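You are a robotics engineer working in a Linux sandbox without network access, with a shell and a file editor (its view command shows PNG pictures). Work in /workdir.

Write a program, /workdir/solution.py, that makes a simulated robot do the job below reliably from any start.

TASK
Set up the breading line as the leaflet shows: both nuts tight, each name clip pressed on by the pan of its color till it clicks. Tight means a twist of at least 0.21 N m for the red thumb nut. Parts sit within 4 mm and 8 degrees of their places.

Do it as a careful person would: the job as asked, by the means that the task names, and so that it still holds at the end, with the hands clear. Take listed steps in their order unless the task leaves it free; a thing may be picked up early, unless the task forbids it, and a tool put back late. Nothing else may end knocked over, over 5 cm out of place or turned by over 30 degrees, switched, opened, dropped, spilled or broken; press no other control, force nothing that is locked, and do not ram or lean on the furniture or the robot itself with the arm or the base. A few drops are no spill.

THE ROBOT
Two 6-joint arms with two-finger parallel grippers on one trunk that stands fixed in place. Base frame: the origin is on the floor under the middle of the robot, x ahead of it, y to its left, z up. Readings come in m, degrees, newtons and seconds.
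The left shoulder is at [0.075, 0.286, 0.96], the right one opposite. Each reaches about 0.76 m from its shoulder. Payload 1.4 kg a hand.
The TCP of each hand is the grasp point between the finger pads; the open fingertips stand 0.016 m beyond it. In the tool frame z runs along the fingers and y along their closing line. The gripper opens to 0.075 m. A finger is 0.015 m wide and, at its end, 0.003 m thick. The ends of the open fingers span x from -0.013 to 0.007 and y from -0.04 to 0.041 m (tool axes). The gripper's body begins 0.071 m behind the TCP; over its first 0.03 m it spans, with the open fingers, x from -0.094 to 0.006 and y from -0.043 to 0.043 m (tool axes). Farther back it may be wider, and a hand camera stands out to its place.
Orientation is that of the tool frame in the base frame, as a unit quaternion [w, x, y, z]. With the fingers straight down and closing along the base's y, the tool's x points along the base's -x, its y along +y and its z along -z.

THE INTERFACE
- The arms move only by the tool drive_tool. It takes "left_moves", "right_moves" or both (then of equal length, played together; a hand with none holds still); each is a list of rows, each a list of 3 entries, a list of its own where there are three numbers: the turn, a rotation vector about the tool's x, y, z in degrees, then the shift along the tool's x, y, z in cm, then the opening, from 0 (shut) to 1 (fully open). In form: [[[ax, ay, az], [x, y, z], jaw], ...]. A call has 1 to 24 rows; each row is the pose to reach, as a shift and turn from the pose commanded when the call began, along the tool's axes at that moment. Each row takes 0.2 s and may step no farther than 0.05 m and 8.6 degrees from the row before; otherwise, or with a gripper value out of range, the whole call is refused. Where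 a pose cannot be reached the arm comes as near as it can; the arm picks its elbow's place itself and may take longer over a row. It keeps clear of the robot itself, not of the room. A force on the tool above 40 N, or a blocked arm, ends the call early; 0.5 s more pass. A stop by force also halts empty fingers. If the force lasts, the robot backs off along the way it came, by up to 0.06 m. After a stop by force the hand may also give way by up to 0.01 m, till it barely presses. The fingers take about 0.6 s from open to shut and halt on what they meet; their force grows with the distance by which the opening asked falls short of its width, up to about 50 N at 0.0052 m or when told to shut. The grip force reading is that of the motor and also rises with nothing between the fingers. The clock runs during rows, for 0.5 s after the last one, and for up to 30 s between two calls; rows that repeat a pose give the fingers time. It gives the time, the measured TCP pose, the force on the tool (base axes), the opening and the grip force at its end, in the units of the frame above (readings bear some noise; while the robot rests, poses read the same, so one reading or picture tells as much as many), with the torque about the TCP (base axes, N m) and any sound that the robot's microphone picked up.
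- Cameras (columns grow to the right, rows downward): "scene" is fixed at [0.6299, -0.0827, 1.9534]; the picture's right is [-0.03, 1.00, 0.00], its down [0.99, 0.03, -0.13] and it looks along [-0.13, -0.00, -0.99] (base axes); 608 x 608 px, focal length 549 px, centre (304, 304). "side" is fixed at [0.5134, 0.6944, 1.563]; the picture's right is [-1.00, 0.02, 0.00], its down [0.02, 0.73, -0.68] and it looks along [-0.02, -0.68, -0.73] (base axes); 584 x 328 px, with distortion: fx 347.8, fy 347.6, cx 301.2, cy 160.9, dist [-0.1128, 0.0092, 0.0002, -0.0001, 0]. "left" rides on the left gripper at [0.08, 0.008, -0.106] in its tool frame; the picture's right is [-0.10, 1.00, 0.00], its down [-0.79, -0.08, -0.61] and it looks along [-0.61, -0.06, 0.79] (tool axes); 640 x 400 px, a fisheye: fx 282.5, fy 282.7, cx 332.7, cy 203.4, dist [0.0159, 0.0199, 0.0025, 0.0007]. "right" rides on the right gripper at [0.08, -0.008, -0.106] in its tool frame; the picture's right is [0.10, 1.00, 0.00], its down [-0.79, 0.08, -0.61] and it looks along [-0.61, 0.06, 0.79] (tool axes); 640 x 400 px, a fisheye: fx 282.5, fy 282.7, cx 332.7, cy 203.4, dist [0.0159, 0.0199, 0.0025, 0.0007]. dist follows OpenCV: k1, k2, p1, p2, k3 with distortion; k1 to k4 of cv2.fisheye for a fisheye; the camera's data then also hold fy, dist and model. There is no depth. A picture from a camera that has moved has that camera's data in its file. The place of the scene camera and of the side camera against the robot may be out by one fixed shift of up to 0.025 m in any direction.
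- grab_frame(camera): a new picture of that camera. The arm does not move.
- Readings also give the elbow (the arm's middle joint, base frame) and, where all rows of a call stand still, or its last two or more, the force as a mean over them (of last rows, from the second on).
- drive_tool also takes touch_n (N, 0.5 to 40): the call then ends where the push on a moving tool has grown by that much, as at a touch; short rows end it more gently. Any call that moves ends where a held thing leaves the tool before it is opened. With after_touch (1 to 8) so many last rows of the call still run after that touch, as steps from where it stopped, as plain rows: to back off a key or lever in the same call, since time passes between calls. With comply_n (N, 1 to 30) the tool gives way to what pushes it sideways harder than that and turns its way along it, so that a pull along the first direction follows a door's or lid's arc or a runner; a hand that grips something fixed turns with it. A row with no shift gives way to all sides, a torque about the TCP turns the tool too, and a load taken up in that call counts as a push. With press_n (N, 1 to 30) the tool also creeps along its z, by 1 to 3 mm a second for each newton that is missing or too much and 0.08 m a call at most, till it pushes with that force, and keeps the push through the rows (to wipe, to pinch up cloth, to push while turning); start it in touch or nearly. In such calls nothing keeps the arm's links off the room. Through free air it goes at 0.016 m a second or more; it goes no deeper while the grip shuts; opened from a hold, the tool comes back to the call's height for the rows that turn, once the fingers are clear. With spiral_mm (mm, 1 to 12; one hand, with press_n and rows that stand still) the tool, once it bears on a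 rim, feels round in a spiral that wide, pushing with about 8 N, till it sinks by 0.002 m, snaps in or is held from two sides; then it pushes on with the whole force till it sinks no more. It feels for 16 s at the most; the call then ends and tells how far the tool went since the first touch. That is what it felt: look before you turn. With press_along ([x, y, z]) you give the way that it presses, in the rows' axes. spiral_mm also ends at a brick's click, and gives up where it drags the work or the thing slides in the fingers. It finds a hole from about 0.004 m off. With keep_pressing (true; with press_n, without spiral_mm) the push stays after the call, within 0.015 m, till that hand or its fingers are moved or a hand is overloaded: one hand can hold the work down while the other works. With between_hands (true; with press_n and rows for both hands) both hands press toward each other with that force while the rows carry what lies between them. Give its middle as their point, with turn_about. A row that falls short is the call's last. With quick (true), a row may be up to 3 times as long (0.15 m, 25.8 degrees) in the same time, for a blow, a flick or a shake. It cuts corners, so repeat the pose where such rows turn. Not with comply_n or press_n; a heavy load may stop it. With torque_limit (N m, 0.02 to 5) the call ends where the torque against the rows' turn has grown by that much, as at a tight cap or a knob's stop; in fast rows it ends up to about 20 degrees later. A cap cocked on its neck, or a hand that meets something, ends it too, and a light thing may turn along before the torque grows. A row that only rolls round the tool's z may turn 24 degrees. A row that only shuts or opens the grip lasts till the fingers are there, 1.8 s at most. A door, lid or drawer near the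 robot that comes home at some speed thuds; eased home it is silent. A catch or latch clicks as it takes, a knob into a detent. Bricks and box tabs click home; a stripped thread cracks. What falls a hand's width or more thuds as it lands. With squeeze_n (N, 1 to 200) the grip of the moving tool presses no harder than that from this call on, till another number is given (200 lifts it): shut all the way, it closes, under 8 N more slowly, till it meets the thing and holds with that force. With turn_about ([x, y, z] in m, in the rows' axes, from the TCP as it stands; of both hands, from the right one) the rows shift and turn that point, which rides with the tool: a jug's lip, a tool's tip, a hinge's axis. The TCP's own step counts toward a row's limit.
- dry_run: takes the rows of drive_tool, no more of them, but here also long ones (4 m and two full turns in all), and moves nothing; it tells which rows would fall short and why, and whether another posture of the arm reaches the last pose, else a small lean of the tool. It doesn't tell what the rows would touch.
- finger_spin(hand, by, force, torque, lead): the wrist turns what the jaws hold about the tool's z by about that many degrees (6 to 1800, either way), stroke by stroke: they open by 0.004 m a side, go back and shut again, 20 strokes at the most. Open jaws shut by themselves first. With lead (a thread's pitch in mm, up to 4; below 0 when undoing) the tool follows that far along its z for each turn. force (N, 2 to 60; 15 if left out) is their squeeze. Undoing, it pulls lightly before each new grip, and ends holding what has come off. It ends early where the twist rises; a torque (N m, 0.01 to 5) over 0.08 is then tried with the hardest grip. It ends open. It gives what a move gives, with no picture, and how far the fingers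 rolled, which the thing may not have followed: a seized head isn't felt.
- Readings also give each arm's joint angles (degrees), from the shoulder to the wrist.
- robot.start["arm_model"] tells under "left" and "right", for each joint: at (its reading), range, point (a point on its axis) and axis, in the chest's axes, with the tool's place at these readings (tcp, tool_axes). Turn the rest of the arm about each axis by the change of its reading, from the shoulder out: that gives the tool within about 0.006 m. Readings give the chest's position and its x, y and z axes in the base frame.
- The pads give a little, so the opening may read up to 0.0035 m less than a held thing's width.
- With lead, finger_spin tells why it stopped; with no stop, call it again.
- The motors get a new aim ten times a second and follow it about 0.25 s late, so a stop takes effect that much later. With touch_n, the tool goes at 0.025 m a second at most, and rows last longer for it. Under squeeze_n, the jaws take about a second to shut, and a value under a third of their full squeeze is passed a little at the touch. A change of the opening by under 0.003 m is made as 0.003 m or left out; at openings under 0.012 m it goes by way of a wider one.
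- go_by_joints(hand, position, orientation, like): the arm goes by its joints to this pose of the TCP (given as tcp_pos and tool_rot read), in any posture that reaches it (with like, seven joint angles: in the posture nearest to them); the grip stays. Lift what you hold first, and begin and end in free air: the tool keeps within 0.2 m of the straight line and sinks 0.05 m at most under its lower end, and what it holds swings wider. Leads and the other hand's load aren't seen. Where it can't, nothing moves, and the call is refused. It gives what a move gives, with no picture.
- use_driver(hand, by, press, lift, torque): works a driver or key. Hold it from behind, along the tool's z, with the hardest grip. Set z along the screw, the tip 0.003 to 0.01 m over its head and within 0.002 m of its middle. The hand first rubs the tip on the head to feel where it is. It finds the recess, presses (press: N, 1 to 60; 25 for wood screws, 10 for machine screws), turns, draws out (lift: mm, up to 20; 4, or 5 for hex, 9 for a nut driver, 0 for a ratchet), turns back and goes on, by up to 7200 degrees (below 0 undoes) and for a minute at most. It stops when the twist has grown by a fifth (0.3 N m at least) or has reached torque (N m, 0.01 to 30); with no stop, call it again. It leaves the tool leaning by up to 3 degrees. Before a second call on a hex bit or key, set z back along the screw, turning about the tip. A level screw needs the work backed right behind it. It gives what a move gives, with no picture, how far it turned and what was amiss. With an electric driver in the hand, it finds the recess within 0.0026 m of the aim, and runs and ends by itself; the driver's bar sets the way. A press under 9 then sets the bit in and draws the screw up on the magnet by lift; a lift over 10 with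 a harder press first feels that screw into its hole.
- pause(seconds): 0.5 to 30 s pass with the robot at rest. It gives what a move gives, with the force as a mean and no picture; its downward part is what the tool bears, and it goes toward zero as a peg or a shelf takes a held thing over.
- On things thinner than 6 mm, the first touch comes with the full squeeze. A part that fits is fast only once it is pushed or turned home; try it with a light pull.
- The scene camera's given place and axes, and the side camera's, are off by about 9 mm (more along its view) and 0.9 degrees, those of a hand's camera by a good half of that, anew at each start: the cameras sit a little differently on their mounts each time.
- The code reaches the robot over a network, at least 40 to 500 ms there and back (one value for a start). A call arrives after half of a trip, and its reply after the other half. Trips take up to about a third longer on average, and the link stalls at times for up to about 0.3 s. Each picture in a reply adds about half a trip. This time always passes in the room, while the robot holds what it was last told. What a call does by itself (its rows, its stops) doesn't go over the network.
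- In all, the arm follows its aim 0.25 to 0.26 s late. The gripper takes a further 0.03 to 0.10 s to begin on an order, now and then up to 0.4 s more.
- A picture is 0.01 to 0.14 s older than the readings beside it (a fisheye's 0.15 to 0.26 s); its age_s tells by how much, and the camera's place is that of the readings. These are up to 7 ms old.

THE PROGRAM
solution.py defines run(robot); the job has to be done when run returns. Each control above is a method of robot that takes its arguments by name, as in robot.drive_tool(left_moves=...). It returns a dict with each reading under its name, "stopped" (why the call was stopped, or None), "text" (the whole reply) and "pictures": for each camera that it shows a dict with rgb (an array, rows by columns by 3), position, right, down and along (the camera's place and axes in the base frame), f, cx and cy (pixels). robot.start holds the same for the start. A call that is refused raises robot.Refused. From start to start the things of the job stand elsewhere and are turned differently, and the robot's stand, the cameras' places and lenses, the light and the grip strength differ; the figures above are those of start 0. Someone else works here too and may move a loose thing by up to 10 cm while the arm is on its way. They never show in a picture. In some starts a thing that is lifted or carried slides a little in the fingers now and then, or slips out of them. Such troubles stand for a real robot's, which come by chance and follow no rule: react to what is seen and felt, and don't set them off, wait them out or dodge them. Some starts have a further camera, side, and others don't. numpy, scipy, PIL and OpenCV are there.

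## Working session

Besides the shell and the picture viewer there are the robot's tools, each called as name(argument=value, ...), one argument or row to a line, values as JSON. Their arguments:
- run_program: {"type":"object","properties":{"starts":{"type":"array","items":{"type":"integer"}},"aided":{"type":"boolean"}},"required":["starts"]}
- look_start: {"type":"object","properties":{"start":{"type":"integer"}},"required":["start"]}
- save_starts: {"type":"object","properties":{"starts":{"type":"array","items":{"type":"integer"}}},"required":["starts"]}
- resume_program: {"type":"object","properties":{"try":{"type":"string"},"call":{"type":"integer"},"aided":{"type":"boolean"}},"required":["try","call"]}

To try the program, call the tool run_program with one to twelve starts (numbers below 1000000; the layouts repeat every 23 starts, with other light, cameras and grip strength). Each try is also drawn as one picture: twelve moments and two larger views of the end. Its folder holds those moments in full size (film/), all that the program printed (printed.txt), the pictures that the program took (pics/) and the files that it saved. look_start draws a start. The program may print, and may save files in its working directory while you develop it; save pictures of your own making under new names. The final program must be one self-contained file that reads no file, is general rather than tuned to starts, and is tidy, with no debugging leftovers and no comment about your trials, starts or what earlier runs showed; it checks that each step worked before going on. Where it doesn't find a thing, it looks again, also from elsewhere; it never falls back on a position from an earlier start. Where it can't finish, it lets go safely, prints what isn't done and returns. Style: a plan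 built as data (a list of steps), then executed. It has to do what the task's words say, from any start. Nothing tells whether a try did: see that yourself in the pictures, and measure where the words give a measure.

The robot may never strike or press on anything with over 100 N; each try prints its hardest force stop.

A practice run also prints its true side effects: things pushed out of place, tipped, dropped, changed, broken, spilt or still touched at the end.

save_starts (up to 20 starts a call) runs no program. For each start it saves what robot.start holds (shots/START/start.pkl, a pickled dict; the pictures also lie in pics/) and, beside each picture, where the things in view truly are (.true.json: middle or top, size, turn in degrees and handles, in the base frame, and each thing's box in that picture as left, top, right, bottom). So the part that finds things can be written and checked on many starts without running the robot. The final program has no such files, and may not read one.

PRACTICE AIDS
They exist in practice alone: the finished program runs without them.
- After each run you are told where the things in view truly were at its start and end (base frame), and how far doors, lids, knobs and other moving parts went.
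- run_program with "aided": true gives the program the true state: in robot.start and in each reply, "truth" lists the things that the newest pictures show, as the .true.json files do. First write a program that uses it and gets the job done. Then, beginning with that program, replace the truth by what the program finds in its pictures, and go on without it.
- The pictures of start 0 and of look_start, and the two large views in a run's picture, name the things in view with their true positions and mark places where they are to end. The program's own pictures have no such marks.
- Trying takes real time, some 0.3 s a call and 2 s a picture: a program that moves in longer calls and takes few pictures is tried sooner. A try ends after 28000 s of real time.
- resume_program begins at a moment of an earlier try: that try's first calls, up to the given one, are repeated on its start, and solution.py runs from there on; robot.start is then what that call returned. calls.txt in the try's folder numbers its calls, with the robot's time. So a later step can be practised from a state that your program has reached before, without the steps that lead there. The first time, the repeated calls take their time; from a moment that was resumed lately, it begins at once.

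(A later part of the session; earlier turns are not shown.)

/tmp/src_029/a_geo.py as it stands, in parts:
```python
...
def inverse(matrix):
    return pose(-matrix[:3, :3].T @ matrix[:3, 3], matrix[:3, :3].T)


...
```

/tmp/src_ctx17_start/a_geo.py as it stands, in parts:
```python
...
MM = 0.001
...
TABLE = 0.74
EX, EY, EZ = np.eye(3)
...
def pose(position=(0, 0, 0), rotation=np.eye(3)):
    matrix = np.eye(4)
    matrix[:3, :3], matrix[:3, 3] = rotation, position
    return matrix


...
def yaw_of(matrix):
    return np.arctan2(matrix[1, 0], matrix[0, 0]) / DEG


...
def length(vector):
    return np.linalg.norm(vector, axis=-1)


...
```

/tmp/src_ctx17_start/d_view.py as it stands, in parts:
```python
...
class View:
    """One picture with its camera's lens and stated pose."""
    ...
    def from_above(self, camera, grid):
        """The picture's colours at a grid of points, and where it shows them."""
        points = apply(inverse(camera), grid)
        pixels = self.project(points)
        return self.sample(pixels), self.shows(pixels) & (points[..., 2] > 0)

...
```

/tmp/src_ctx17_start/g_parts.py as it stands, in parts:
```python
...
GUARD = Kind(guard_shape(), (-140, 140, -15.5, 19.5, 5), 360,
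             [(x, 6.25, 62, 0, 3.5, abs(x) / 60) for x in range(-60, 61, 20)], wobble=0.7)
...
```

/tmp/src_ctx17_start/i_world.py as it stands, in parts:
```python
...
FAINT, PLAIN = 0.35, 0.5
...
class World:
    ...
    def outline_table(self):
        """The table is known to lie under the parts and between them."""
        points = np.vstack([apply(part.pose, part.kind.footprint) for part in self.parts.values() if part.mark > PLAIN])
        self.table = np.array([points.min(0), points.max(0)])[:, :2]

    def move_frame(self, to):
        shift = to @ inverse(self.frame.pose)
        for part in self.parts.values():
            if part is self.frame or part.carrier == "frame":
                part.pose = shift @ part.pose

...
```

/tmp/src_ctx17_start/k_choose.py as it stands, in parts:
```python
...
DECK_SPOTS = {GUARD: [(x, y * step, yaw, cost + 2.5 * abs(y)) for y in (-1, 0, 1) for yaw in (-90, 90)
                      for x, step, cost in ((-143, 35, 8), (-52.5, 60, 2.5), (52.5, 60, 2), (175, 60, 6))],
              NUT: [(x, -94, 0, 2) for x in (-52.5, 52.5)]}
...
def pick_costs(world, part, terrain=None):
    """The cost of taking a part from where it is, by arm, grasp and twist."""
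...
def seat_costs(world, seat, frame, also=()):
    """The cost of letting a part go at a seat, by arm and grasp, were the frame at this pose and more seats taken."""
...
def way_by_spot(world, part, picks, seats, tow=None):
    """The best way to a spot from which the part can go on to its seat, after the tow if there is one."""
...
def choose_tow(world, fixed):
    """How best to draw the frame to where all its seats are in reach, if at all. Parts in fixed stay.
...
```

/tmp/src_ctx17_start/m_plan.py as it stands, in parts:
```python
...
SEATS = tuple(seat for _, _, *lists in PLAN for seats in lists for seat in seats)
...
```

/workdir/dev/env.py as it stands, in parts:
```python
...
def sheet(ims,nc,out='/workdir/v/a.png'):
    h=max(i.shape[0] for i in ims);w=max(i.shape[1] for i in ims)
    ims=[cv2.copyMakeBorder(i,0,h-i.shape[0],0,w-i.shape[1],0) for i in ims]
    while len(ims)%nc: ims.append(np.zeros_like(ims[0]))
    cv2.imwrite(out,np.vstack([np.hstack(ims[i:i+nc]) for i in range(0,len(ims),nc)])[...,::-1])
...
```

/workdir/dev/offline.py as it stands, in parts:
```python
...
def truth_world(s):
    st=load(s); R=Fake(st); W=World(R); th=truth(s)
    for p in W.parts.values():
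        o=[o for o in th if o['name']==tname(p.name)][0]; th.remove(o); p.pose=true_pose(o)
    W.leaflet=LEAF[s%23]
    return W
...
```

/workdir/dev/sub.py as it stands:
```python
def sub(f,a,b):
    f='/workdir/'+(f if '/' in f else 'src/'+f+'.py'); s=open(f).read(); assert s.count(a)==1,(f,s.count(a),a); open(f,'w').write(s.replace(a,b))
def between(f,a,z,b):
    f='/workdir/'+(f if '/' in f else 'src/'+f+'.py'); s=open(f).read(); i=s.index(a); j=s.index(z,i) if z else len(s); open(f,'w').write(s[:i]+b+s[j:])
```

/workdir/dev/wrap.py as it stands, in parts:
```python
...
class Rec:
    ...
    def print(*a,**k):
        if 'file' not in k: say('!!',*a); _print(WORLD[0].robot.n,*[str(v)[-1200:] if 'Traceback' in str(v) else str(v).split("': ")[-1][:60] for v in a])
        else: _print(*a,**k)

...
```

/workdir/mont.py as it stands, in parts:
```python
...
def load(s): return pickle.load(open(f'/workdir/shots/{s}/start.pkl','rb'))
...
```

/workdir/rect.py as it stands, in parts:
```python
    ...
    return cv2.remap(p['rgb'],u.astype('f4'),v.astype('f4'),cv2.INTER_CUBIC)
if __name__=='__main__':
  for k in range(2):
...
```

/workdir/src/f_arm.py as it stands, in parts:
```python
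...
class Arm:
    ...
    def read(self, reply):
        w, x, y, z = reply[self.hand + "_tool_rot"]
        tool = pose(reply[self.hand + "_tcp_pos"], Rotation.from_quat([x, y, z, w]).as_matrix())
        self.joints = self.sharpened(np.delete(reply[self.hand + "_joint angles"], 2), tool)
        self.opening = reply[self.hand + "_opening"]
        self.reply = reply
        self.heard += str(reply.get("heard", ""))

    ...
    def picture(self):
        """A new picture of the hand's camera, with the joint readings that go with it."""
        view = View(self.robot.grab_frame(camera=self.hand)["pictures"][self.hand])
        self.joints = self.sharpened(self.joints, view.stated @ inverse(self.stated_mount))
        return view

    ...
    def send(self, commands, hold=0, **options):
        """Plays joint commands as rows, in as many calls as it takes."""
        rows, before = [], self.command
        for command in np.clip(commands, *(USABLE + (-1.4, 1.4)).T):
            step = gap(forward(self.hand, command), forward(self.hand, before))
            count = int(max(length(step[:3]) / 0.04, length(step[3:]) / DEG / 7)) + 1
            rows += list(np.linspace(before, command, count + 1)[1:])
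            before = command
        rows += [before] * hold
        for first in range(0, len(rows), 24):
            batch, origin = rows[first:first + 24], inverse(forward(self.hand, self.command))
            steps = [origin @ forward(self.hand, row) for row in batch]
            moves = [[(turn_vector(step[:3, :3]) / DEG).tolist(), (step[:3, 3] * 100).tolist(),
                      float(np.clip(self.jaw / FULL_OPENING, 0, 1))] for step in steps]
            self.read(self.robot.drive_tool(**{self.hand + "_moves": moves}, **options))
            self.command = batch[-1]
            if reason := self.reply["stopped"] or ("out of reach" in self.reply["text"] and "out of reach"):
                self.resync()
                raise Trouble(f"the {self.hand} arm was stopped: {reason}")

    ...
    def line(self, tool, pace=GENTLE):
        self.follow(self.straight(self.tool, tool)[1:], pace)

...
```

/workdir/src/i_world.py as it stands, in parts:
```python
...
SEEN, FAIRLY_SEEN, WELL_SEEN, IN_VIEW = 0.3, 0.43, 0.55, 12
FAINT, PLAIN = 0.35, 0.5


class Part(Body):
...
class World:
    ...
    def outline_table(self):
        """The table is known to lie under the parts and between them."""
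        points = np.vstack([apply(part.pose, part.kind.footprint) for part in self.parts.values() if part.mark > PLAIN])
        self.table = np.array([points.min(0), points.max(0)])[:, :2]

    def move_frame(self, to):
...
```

```bash
cd /workdir && export OMP_NUM_THREADS=1 OPENBLAS_NUM_THREADS=1; sed -i 's/USABLE + (-1.4, 1.4)/USABLE + (-1.3, 1.3)/' src/f_arm.py; cat dev/t_deck.py | head -30; cat > dev/t_park.py <<'E'
exec(open('/workdir/dev/offline.py').read())
def sim(s):
    W=truth_world(s); W.outline_table(); out=[]
    for rnd in range(20):
        fixed=[]; done=False
        while tow:=choose_tow(W,fixed):
            if not tow.blockers:
                out.append('TOW %.0f->%.0f'%(W.frame.pose[0,3]*1e3,tow.frames[-1][0,3]*1e3)); W.move_frame(tow.frames[-1]); done=True; break
            stuck=None
            for part in tow.blockers:
                seats=np.min([seat_costs(W,seat,tow.frames[-1]) for seat in SEATS if part.name in seat.names],0); picks=pick_costs(W,part)
                way=way_by_spot(W,part,picks,seats,tow)
                if not np.isfinite(way.cost): stuck=part; break
                txt=part.name[:5]
                if part.kind is GUARD:
                    keep=DECK_SPOTS.pop(GUARD); w2=way_by_spot(W,part,picks,seats,tow); DECK_SPOTS[GUARD]=keep
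                    rel=inverse(W.frame.pose)@way.spot
                    txt+='[%.1f %s | table %.1f %s]'%(way.cost,'deck %.0f,%.0f'%tuple(rel[:2,3]/MM) if rel[2,3]>.01 else 'table',w2.cost,'' if w2.spot is None else '%.2f,%.2f,%.0f d%.2f'%(*w2.spot[:2,3],yaw_of(w2.spot),length((w2.spot-part.pose)[:2,3])))
                out.append(txt); part.pose=way.spot; part.moves+=1; part.carrier='frame' if way.spot[2,3]>TABLE+.01 else None
            if not stuck: done=True; break
            fixed.append(stuck)
        if not done: break
    print(s,'table',W.table.ravel(),*out,flush=True)
for s in map(int,sys.argv[1:]): sim(s)
E
(timeout 560 python dev/t_park.py 0 1 2 3 4 5 6 7 8 9 10 11 > /tmp/p1.txt 2>&1 &); timeout 560 python dev/t_park.py 12 13 14 15 16 17 18 19 20 21 22 > /tmp/p2.txt 2>&1; cat /tmp/p1.txt /tmp/p2.txt
```

```text
exec(open('/workdir/dev/t_plan.py').read().split("if __name__")[0])
DECK0=DECK_SPOTS[GUARD]
def play(s):
    W=truth_world(s); W.outline_table(); out=[]; fixed=[]; before={n:p.pose for n,p in W.parts.items()}; g=W.parts['guard']
    for _ in range(5):
        tow=choose_tow(W,fixed)
        if not tow: break
        for part in tow.blockers:
            seats=np.min([seat_costs(W,x,tow.frames[-1]) for x in SEATS if part.name in x.names],0)
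            if part is g:
                alt=[]
                for sp in ([],[d for d in DECK0 if abs(d[0])<60],DECK0):
                    DECK_SPOTS[GUARD]=sp; w=way_by_spot(W,part,pick_costs(W,part),seats,tow)
                    at=None if w.spot is None else inverse(W.frame.pose)@w.spot
                    alt.append('%.0f%s'%(w.cost,'' if w.spot is None else '(%.2f %.2f %.0f)'%(*w.spot[:2,3],yaw_of(w.spot)) if w.spot[2,3]<.75 else 'D(%.0f %.0f)'%tuple(at[:2,3]/MM)))
                out.append(' '.join(alt))
            w=way_by_spot(W,part,pick_costs(W,part),seats,tow)
            if not np.isfinite(w.cost): fixed.append(part); out.append(part.name+' FIXED'); break
            part.pose=w.spot; part.carrier='frame' if w.spot[2,3]>TABLE+.01 else None
        else:
            W.move_frame(tow.frames[-1]); out.append('tow %s (%.2f %.2f %.0f)'%(tow.arm.hand[0]+'s'*int(tow.grasp>=224),*W.frame.pose[:2,3],yaw_of(W.frame.pose)))
    print(s,'; '.join(out),flush=True); return sketch(W,s,before)
from multiprocessing import Pool
ims=Pool(2).map(play,range(23),1); sheet(ims,4)
0 table [ 0.34 -0.61  0.87  0.37] nut 1 egg c crumb starc guard[9.2 table | table 9.2 0.53,-0.51,-150 d0.47] TOW 618->435
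1 table [ 0.34 -0.65  0.86  0.35] nut 2 egg c crumb starc guard[12.3 table | table 12.3 0.69,-0.49,150 d0.43] TOW 602->431
2 table [ 0.4  -0.5   0.88  0.47] bridg nut 2 guard[28.5 table | table 28.5 0.51,-0.37,-60 d0.42] bridg egg c crumb starc TOW 664->500 egg c TOW 500->484
3 table [ 0.35 -0.64  0.84  0.35] nut 2 egg c crumb starc guard[10.9 table | table 10.9 0.66,-0.55,150 d0.52] TOW 647->456 TOW 456->438
4 table [ 0.35 -0.48  0.84  0.48] drain egg c crumb starc guard[11.2 deck -53,0 | table inf ] TOW 591->451
5 table [ 0.35 -0.38  0.84  0.48] nut 1 nut 2 egg c crumb starc guard[15.7 deck -53,60 | table inf ] TOW 650->560 TOW 560->450
6 table [ 0.35 -0.61  0.88  0.35] bridg nut 2 egg c crumb starc cup guard[11.0 deck 53,-0 | table inf ] TOW 656->577 nut 1 starc TOW 577->447
7 table [ 0.34 -0.56  0.88  0.46] nut 1 egg c crumb starc guard[10.2 table | table 10.2 0.62,-0.22,180 d0.29] TOW 604->434
8 table [ 0.34 -0.51  0.84  0.45] nut 2 egg c crumb starc guard[12.8 deck -53,0 | table inf ] TOW 650->565 TOW 565->431
9 table [ 0.39 -0.51  0.86  0.49] guard[29.4 table | table 29.4 0.62,-0.37,150 d0.43] sifti TOW 695->617 sifti nut 1 nut 2 egg c crumb starc TOW 617->476
10 table [ 0.35 -0.66  0.85  0.33] nut 1 nut 2 egg c crumb starc guard[10.7 deck -53,0 | table 14.9 0.62,0.14,180 d0.30] TOW 643->556 TOW 556->453
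12 table [ 0.33 -0.59  0.78  0.29] nut 1 egg c crumb starc guard[10.8 deck -53,-0 | table inf ] TOW 639->434
13 table [ 0.35 -0.48  0.83  0.55] drain bridg nut 2 crumb starc guard[13.1 deck -52,-0 | table 34.6 0.66,0.32,180 d0.31] crumb TOW 645->558 egg c crumb TOW 558->455 TOW 455->438
14 table [ 0.3  -0.52  0.78  0.54] nut 1 nut 2 egg c crumb starc guard[10.9 table | table 10.9 0.53,-0.30,-120 d0.33] TOW 657->407
15 table [ 0.35 -0.52  0.85  0.45] nut 1 egg c TOW 722->652 nut 1 nut 2 egg c crumb starc guard[11.7 deck -52,0 | table 12.0 0.67,-0.49,180 d0.55] bridg TOW 652->575 bridg nut 2 TOW 575->452
16 table [ 0.35 -0.54  0.84  0.44] nut 1 egg c crumb starc guard[10.4 table | table 10.4 0.64,-0.40,180 d0.39] TOW 640->438
17 table [ 0.29 -0.31  0.79  0.58] nut 1 nut 2 egg c crumb starc guard[9.6 deck -53,0 | table inf ] TOW 618->414 TOW 414->397
18 table [ 0.31 -0.46  0.83  0.58] nut 2 egg c crumb starc guard[15.1 deck 175,0 | table 24.2 0.53,-0.31,-90 d0.54] egg c TOW 618->407
19 table [ 0.25 -0.37  0.78  0.53] nut 1 crumb starc guard[9.3 deck 52,-0 | table 39.9 0.69,-0.22,-120 d0.54] TOW 579->411
20 table [ 0.4  -0.47  0.87  0.47] guard[27.0 deck 52,-0 | table 32.2 0.73,-0.39,180 d0.54] TOW 694->613 drain bridg nut 2 egg c crumb starc TOW 613->497
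```

```bash
cd /workdir && export OMP_NUM_THREADS=1 OPENBLAS_NUM_THREADS=1; ls shots | tr '\n' ' '; python - <<'E'
exec(open('/workdir/dev/offline.py').read())
sheet([load(s)['pictures']['scene']['rgb'] for s in (4,5,6,8,12,17)],3)
E
```

```text
0 1 10 11 117 118 119 12 120 121 122 123 124 125 126 127 128 129 13 130 131 132 133 134 135 136 14 15 16 17 18 19 2 20 200 201 202 203 204 205 206 207 208 209 21 210 211 212 213 214 215 216 217 218 219 22 220 221 222 223 224 225 226 227 228 229 23 230 231 232 233 234 235 236 237 238 239 24 25 26 27 28 29 3 30 31 32 33 34 35 36 37 38 39 4 5 6 7 8 9 
```

View /workdir/v/a.png

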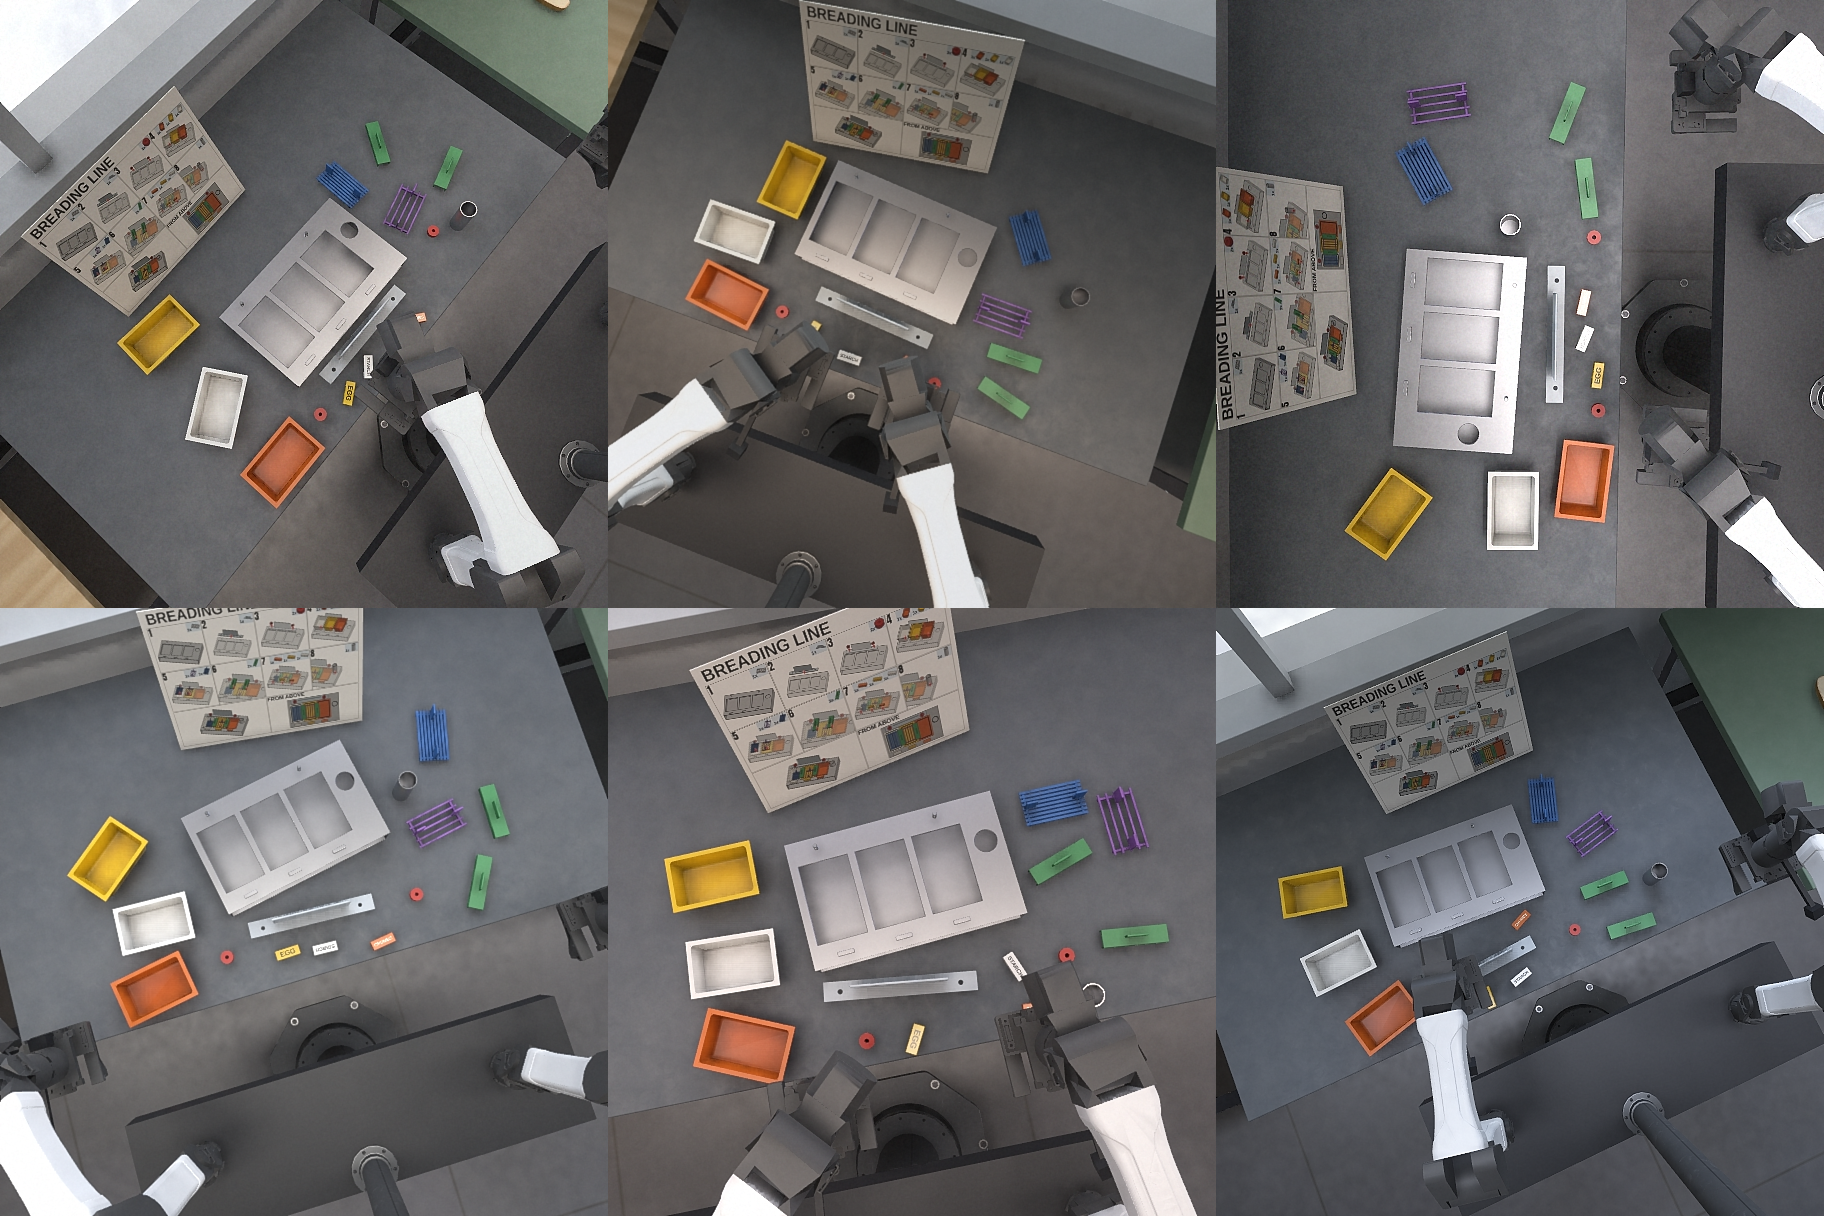

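```bash
cd /workdir && export OMP_NUM_THREADS=1 OPENBLAS_NUM_THREADS=1; cat > dev/t_tab.py <<'E'
exec(open('/workdir/dev/offline.py').read())
G=np.stack(np.meshgrid(np.arange(0.17,1.1,0.003),np.arange(-0.93,0.93,0.003),indexing='ij'),-1)
def px(p): return tuple(int(v) for v in ((np.array(p)-G[0,0])/0.003)[::-1])
def top(s):
    W=truth_world(s); W.outline_table(); v=View(load(s)['pictures']['scene'])
    im,shown=v.from_above(v.stated,np.dstack([G,np.full(G.shape[:2],TABLE)])); im=(255*(im.clip(0,255)/255)**.8*shown[...,None]).astype('u1').copy()
    cv2.rectangle(im,px(W.table[0]),px(W.table[1]),(0,255,255),1)
    for y in np.arange(-.9,.91,.1): cv2.line(im,px((.17,y)),px((.19+.02*(abs(y)<.01),y)),(255,0,0),1)
    cv2.circle(im,px(W.leaflet[:2,3]),4,(255,0,0),-1)
    im=im[::-1,::-1].copy(); cv2.putText(im,str(s),(5,20),0,.7,(255,255,0),2); return im
if __name__=='__main__': sheet([top(int(s)) for s in sys.argv[1:]],3)
E
python dev/t_tab.py 0 1 2 3 4 5 6 7 8 9 10 11
```

```text
(no output)
```

View /workdir/v/a.png

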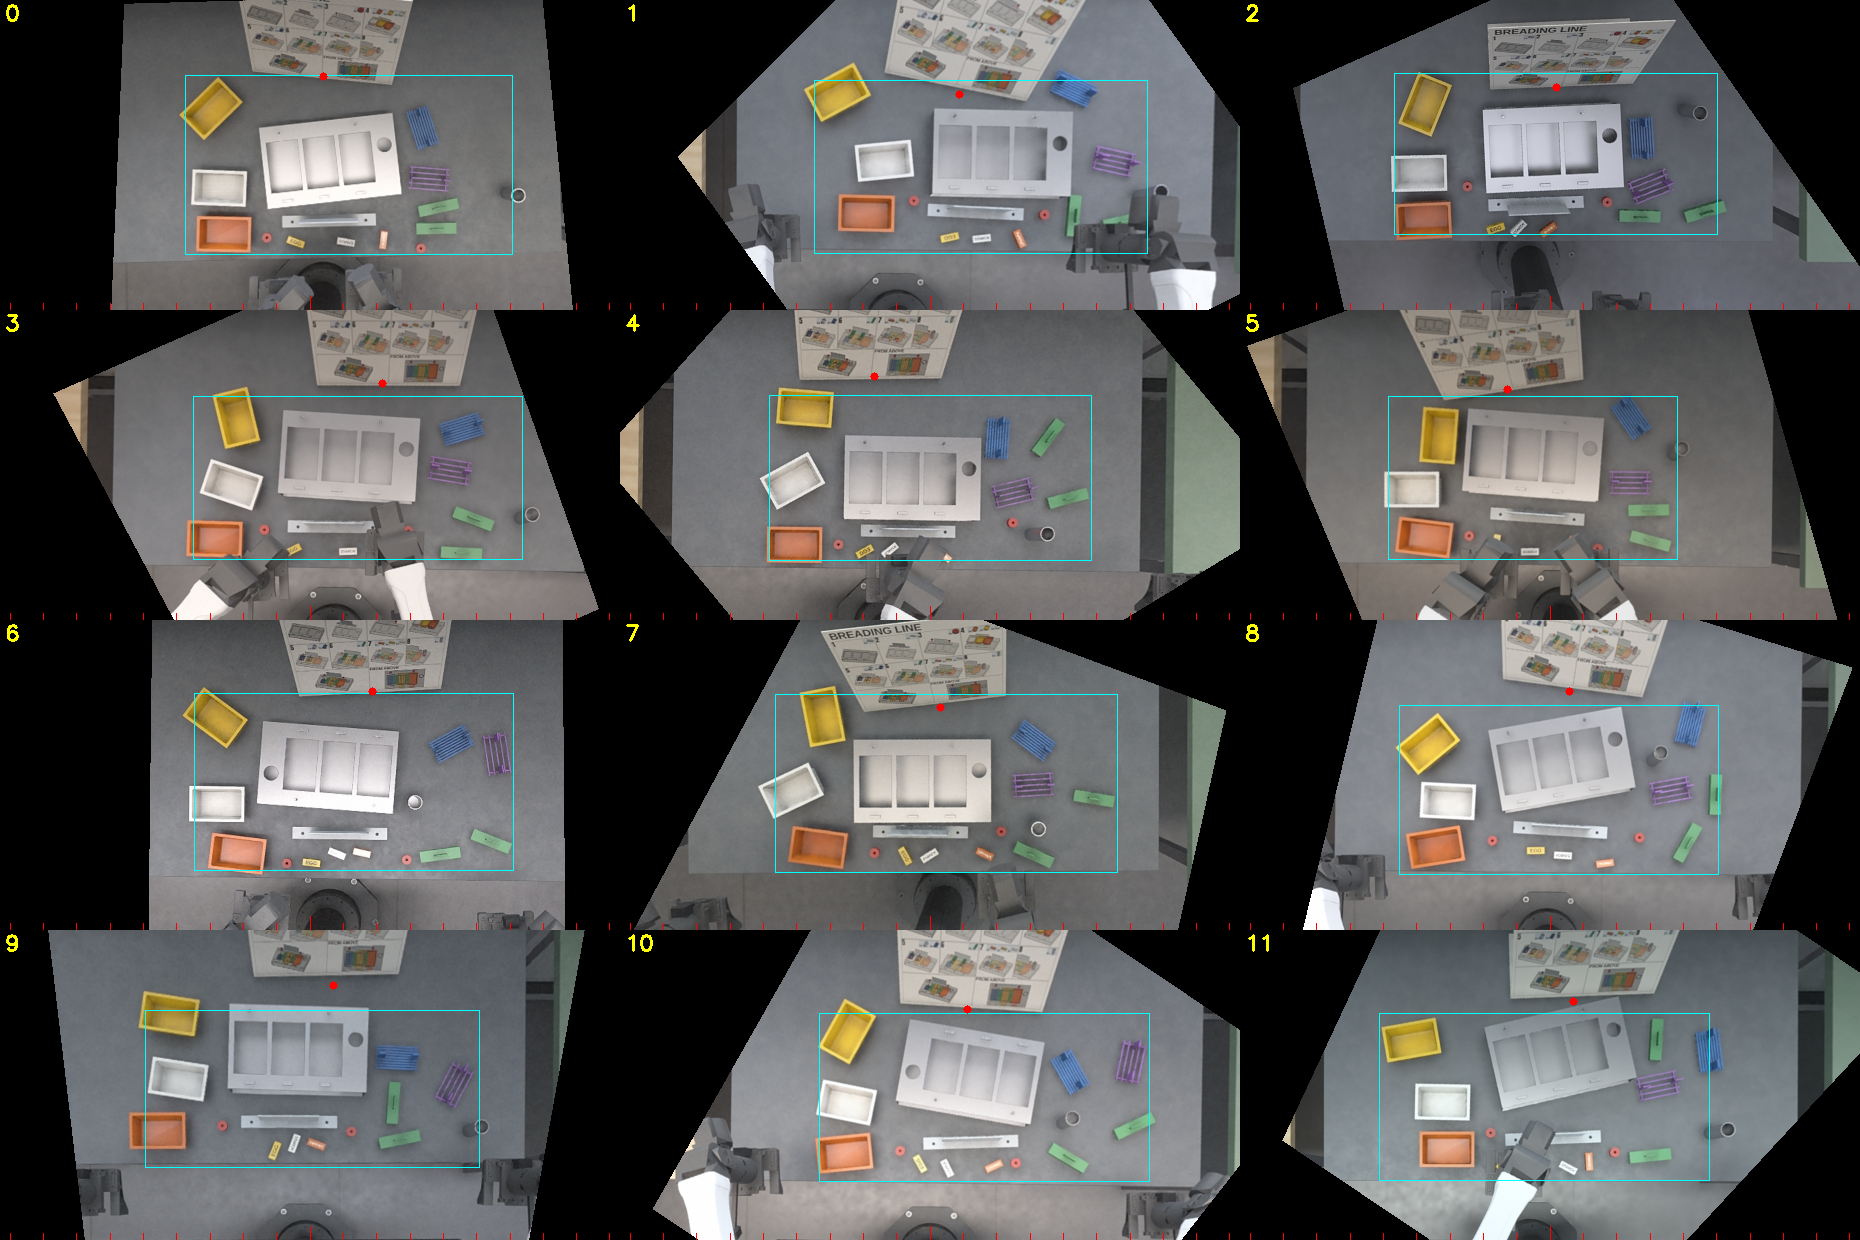

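```bash
cd /workdir && export OMP_NUM_THREADS=1 OPENBLAS_NUM_THREADS=1; python - <<'E'
exec(open('/workdir/dev/sub.py').read())
sub('i_world','''        """The table is known to lie under the parts and between them."""''','''        """The table lies under the parts and between them, and reaches some way to both sides of their middle."""''')
sub('i_world','''        self.table = np.array([points.min(0), points.max(0)])[:, :2]
''','''        middle = (points.min(0) + points.max(0)) / 2
        points = np.vstack([points, middle - EY * SURE_WIDTH / 2, middle + EY * SURE_WIDTH / 2])
        self.table = np.array([points.min(0), points.max(0)])[:, :2]
''')
sub('i_world','''FAINT, PLAIN = 0.35, 0.5
''','''FAINT, PLAIN = 0.35, 0.5
SURE_WIDTH = 1.16
''')
E
python dev/t_tab.py 12 13 14 15 16 17 18 19 20 21 22 &
(timeout 1200 python dev/t_park.py 0 1 2 3 4 5 6 7 8 9 10 11 > /tmp/p1.txt 2>&1 &); (timeout 1200 python dev/t_park.py 12 13 14 15 16 17 18 19 20 21 22 > /tmp/p2.txt 2>&1 &); sleep 570; cat /tmp/p1.txt /tmp/p2.txt
```

```text
0 table [ 0.34 -0.7   0.87  0.46] nut 1 egg c crumb starc guard[8.1 table | table 8.1 0.48,-0.53,-150 d0.48] TOW 618->435
1 table [ 0.34 -0.73  0.86  0.43] nut 2 egg c crumb starc guard[10.4 table | table 10.4 0.49,-0.69,180 d0.55] TOW 602->431
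2 table [ 0.4  -0.6   0.88  0.56] bridg nut 2 guard[26.8 table | table 26.8 0.55,0.53,180 d0.48] bridg egg c crumb starc TOW 664->500
3 table [ 0.35 -0.72  0.84  0.44] nut 2 egg c crumb starc guard[10.4 table | table 10.4 0.49,-0.67,180 d0.61] TOW 647->456 TOW 456->438
4 table [ 0.35 -0.58  0.84  0.58] drain egg c crumb starc guard[11.0 table | table 11.0 0.58,-0.53,180 d0.60] TOW 591->451
5 table [ 0.35 -0.53  0.84  0.63] nut 1 nut 2 egg c crumb starc guard[9.4 table | table 9.4 0.49,0.60,0 d0.55] TOW 650->460 TOW 460->438
6 table [ 0.35 -0.71  0.88  0.45] bridg nut 2 egg c crumb starc cup guard[11.0 deck 53,-0 | table 14.7 0.53,-0.64,0 d0.54] TOW 656->577 nut 1 starc TOW 577->447
7 table [ 0.34 -0.63  0.88  0.53] nut 1 egg c crumb starc guard[10.2 table | table 10.2 0.62,-0.22,180 d0.29] TOW 604->434
8 table [ 0.34 -0.61  0.84  0.55] nut 2 egg c crumb starc guard[8.3 table | table 8.3 0.49,-0.58,180 d0.56] TOW 650->432
9 table [ 0.39 -0.59  0.86  0.57] guard[27.0 table | table 27.0 0.53,0.55,0 d0.50] sifti TOW 695->617 sifti nut 1 nut 2 egg c crumb starc TOW 617->476
12 table [ 0.33 -0.73  0.78  0.43] nut 1 egg c crumb starc guard[9.9 table | table 9.9 0.48,-0.67,180 d0.59] TOW 639->434
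13 table [ 0.35 -0.54  0.83  0.62] drain bridg nut 2 crumb starc guard[10.8 table | table 10.8 0.49,0.59,0 d0.50] TOW 645->448
14 table [ 0.3  -0.57  0.78  0.59] nut 1 nut 2 egg c crumb starc guard[10.4 table | table 10.4 0.62,0.57,0 d0.55] TOW 657->407
15 table [ 0.35 -0.62  0.85  0.54] nut 1 egg c TOW 722->652 nut 1 nut 2 egg c crumb starc guard[10.6 table | table 10.6 0.55,-0.48,150 d0.49] TOW 652->439
16 table [ 0.35 -0.63  0.84  0.53] nut 1 egg c crumb starc guard[8.8 table | table 8.8 0.49,-0.60,180 d0.55] TOW 640->438
17 table [ 0.29 -0.44  0.79  0.72] nut 1 nut 2 egg c crumb starc guard[8.3 table | table 8.3 0.44,0.68,0 d0.48] TOW 618->414 TOW 414->392
18 table [ 0.31 -0.52  0.83  0.64] nut 2 egg c crumb starc guard[15.1 deck 175,0 | table 17.9 0.64,0.60,0 d0.44] TOW 618->407
19 table [ 0.25 -0.5   0.78  0.66] nut 1 crumb starc guard[7.7 table | table 7.7 0.40,0.57,180 d0.40] TOW 579->411
20 table [ 0.4  -0.58  0.87  0.58] guard[21.7 table | table 21.7 0.55,0.55,0 d0.45] TOW 694->613 drain bridg nut 2 egg c crumb starc TOW 613->497
```

View /workdir/v/a.png

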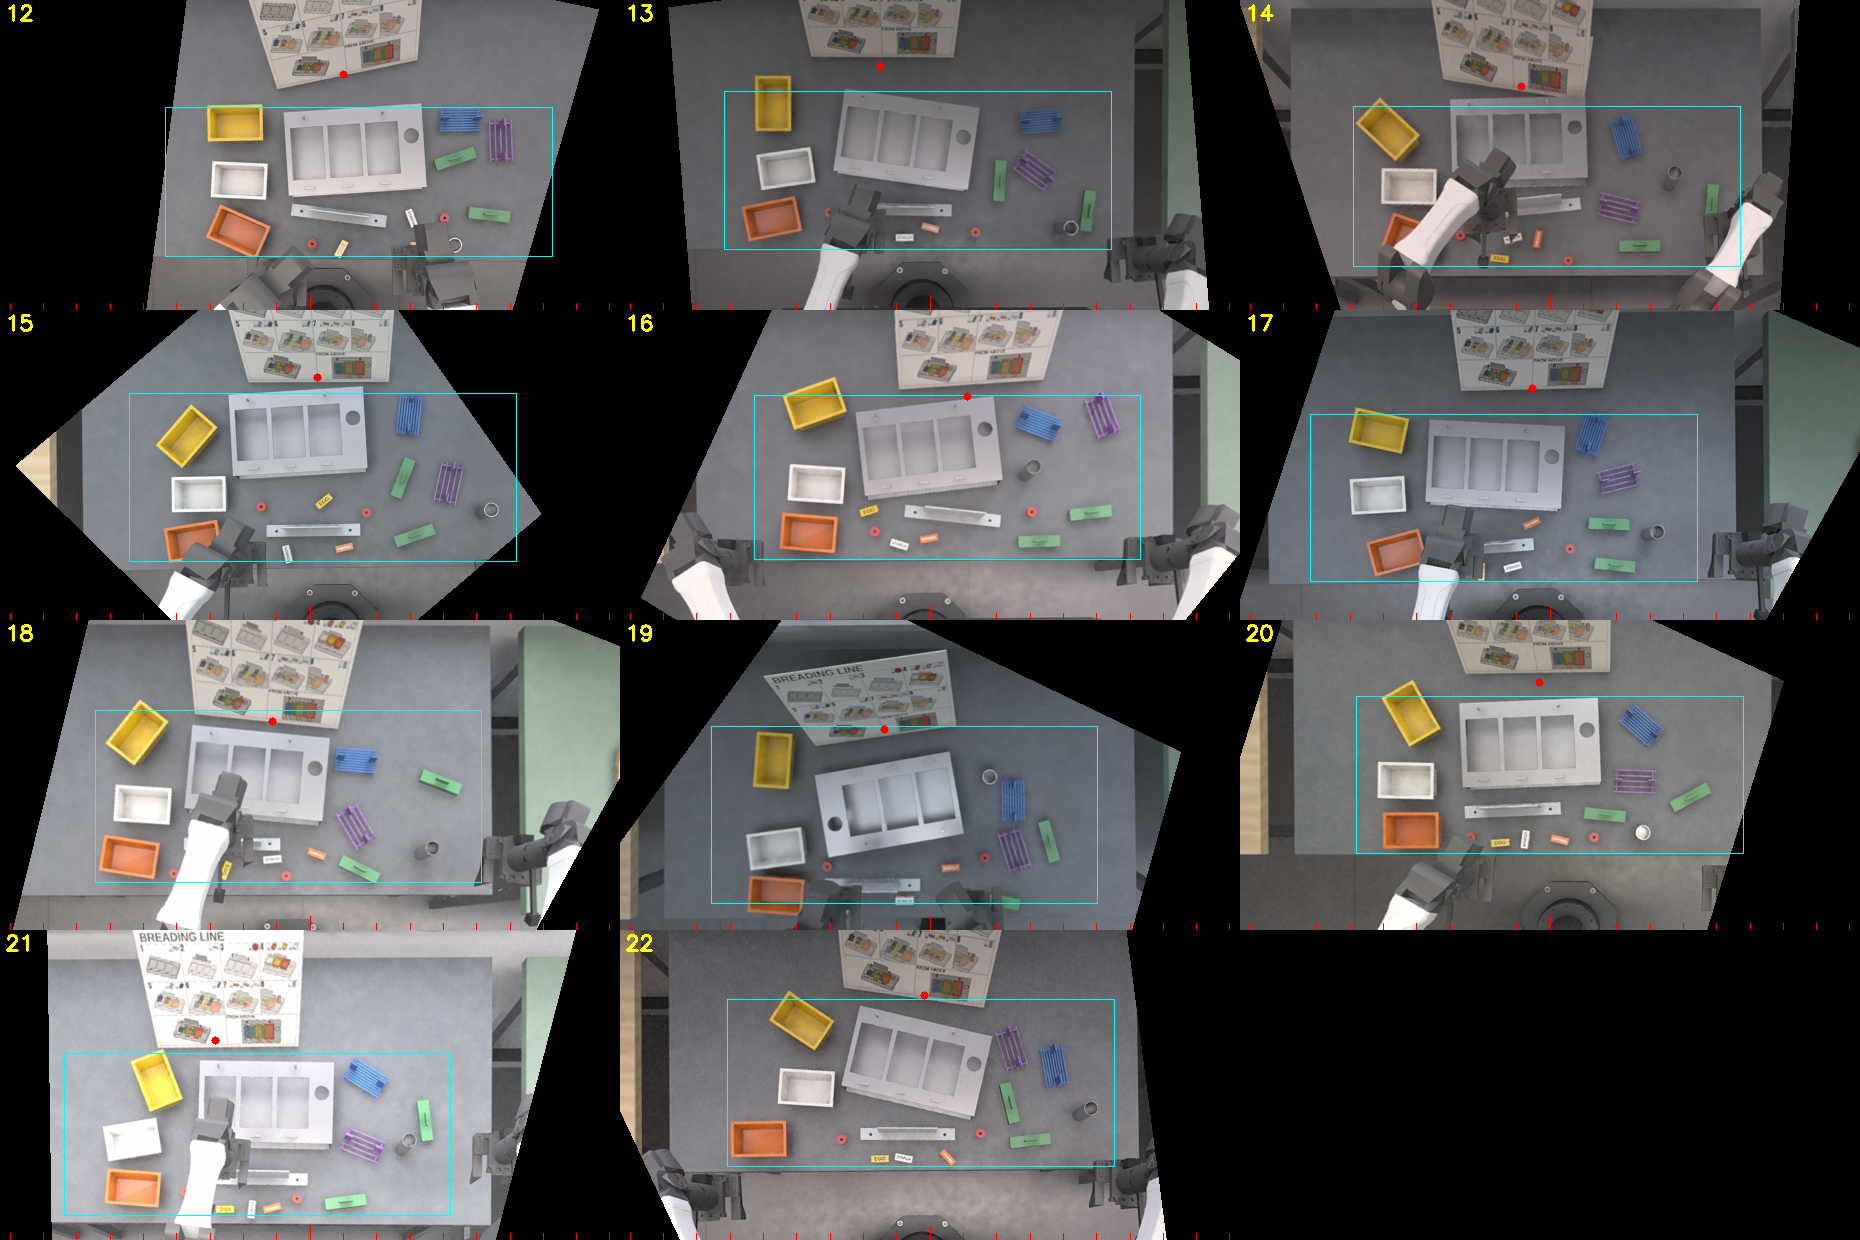

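```bash
cd /workdir && cat /tmp/p1.txt /tmp/p2.txt | grep -E "^(10|11|21|22) "; for d in runs/0{35,37,38,42,44,45,46,47,48,49,50,51,52,53,56}_*; do [ -f $d/trace.txt ] && awk -v d=$d '/ move /{m=$4" "$5" "$NF} /STOP.*left the tool/{print d, m}' $d/trace.txt; done; echo; ls -d runs/0{35,37,38,42,44,45,46,47,48,49,50,51,52,53,56}_* | cut -c6-8 | uniq -c | tr '\n' ' '; grep -l "NOT DONE" runs/0[45]*/printed.txt
```

```text
10 table [ 0.35 -0.74  0.85  0.42] nut 1 nut 2 egg c crumb starc guard[10.0 table | table 10.0 0.44,-0.60,-60 d0.49] TOW 643->446
21 table [ 0.24 -0.42  0.73  0.74] drain bridg nut 2 starc guard[7.9 table | table 7.9 0.39,0.69,0 d0.51] crumb TOW 570->389
runs/035_start7 orange pan seat
runs/038_start104 draining grid seat
runs/042_start121 nut 2 seat
runs/042_start121 nut 2 seat
runs/042_start121 yellow pan seat
runs/042_start123 white pan seat
runs/042_start124 nut 2 seat
runs/044_start142 guard left seat
runs/045_start141 white pan seat
runs/050_start318 nut 2 seat
runs/056_start345 yellow pan 0.74
runs/056_start350 nut 1 seat
runs/056_start350 nut 1 seat
runs/056_start350 nut 1 seat
runs/056_start351 nut 2 seat

      6 035       3 037       8 038      12 042       6 044       6 045       1 048       1 049      12 050       1 051       1 052       1 053      12 056 runs/042_start123/printed.txt
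runs/042_start130/printed.txt
runs/042_start133/printed.txt
runs/044_start140/printed.txt
runs/044_start141/printed.txt
runs/044_start142/printed.txt
runs/044_start143/printed.txt
runs/044_start145/printed.txt
runs/044_start146/printed.txt
runs/045_start141/printed.txt
runs/045_start143/printed.txt
runs/045_start145/printed.txt
runs/045_start146/printed.txt
runs/045_start147/printed.txt
runs/045_start148/printed.txt
runs/050_start303/printed.txt
runs/050_start320/printed.txt
runs/056_start351/printed.txtls: cannot access 'runs/046_*': No such file or directory
ls: cannot access 'runs/047_*': No such file or directory
```

```bash
cd /workdir && cat dev/drop.py | head -40; cat src/e_gripper.py | head -30; grep -n "" runs/057_start1014/calls.txt | awk '{print $2,$4}' | sed -n 20,140p | tr '\n' ';' | sed 's/drive_tool/d/g; s/grab_frame/g/g'; grep -n go_by runs/057_start1014/calls.txt runs/057_start1013/calls.txt
```

```text
_co=carry_over; DROPPED=set(); RNG=[None]
def carry_over(world,arm,goal):
    p=arm.load
    if RNG[0] is None: RNG[0]=np.random.default_rng(int(abs(world.frame.pose[0,3])*1e7))
    if p.name not in DROPPED and goal[2,3]>TABLE+.02:
        DROPPED.add(p.name)
        if RNG[0].random()<DROP.get(p.kind,0):
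            f=arm.follow; tool=goal@inverse(p.in_hand)
            def cut(path,pace):
                rows=arm.paced(path,pace); f(rows[:int(len(rows)*RNG[0].uniform(.45,.95))+1],pace)
            arm.follow=cut
            try: travel(world,arm,raised(tool,max(HOVER,height_to_clear(world,arm,tool))+0.015))
            finally: del arm.follow
            p.pose=arm.tool@p.in_hand; say(clock(world),'DROP',_mid(world,p)); arm.grip(arm.opening+.014); arm.grip(0); raise Trouble('dropped '+p.name)
    _co(world,arm,goal)
DROP={PAN:.55,SIFTER:.4,DRAINER:.4,BRIDGE:.4,CLIP:.3,CUP:.5,GUARD:0,NUT:.15}
# ---------------------------------------------------------------- the gripper's own shape (tool axes)

FULL_OPENING = 0.075
FINGER_FRONT = 6.8
# Cuts through a finger in mm: z, x of its back edge, y of its inner and its outer face from the pad.
FINGER_CUTS = np.array([[16, -5.6, -0.3, 2.8], [-10, -30, 1.1, 7.2], [-30, -46.2, 2.1, 15.6],
                        [-50, -85, 3.1, 24], [-66, -94, 3.1, 25]])
PALM = [(-94, 7), (-44, 44), (-101, -60)]
WRIST_BOX = [(-76, -12), (-32, 32), (-200, -101)]
CAMERA = [(68, 92), (-20, 20), (-118, -94)], [(0, 80), (-12, 12), (-125, -100)]


def finger_point(x, y, z, side, opening):
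    return x, side * (y + opening / 2 / MM), z


def finger_edges(opening):
    """The edges of both fingers that the hand's own camera sees."""
    outer = [(6.4, y, z) for z, _, _, y in FINGER_CUTS[:4]]
    inner = [(7, 3.1, -50), (6, -0.3, 16)] + [(x, y, z) for z, x, y, _ in FINGER_CUTS[:3]]
    end = [(6.7, 0.4, 16), (6.7, 2.2, 16)]
    return Shape(lines=[[finger_point(*point, side, opening) for point in line]
                        for side in (-1, 1) for line in (outer, inner, end)], spacing=1.5)


def gripper_pieces(opening):
    """The corners of convex pieces that make up the fingers and the palm."""
    pieces = [[finger_point(x, y, z, side, opening)
               for z, back, *faces in pair for x in (FINGER_FRONT, back) for y in faces]
              for side in (-1, 1) for pair in zip(FINGER_CUTS, FINGER_CUTS[1:])]
91.9 d;95.0 d;100.8 d;102.8 d;103.2 g;121.7 d;123.9 d;129.7 d;131.7 d;132.0 g;138.2 d;138.5 g;142.6 d;144.8 d;147.1 d;147.4 g;149.4 d;152.2 d;152.5 g;159.0 d;159.4 g;164.9 d;165.3 g;168.2 d;169.8 d;171.0 d;173.6 d;173.9 g;183.4 d;183.8 g;188.8 d;191.2 d;193.5 d;193.8 g;197.9 d;200.1 d;200.5 g;202.4 d;205.2 d;207.9 d;210.3 d;210.6 g;215.3 d;216.4 go_by_joints;218.0 d;221.3 d;227.0 d;230.2 d;230.5 g;240.2 g;249.1 d;250.7 d;251.0 g;262.9 d;263.2 g;280.3 d;281.5 d;284.2 d;289.8 d;291.4 d;291.9 g;302.9 g;311.9 d;313.4 d;313.8 g;325.2 d;325.6 g;342.9 d;344.2 d;346.9 d;352.6 d;354.2 d;354.5 g;365.6 g;374.0 d;375.6 d;375.9 g;385.6 d;385.9 g;402.4 d;403.6 d;406.2 d;412.1 d;413.8 d;414.1 g;424.0 g;432.3 d;434.0 d;434.3 g;446.1 d;446.4 g;463.1 d;464.3 d;466.9 d;472.7 d;474.3 d;474.6 g;485.8 g;494.7 d;496.3 d;496.6 g;508.4 d;508.7 g;525.5 d;526.8 d;529.4 d;535.4 d;537.0 d;537.3 g;546.7 g;555.3 d;556.9 d;557.2 g;569.8 d;570.1 g;587.4 d;588.6 d;591.3 d;596.9 d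;598.6 d;599.0 g;runs/057_start1014/calls.txt:1:1 1.0 s go_by_joints
runs/057_start1014/calls.txt:5:5 13.2 s go_by_joints
runs/057_start1014/calls.txt:63:63 216.4 s go_by_joints
runs/057_start1013/calls.txt:1:1 0.8 s go_by_joints
runs/057_start1013/calls.txt:5:5 12.1 s go_by_joints
runs/057_start1013/calls.txt:265:265 649.1 s go_by_joints
runs/057_start1013/calls.txt:267:267 656.4 s go_by_joints
```

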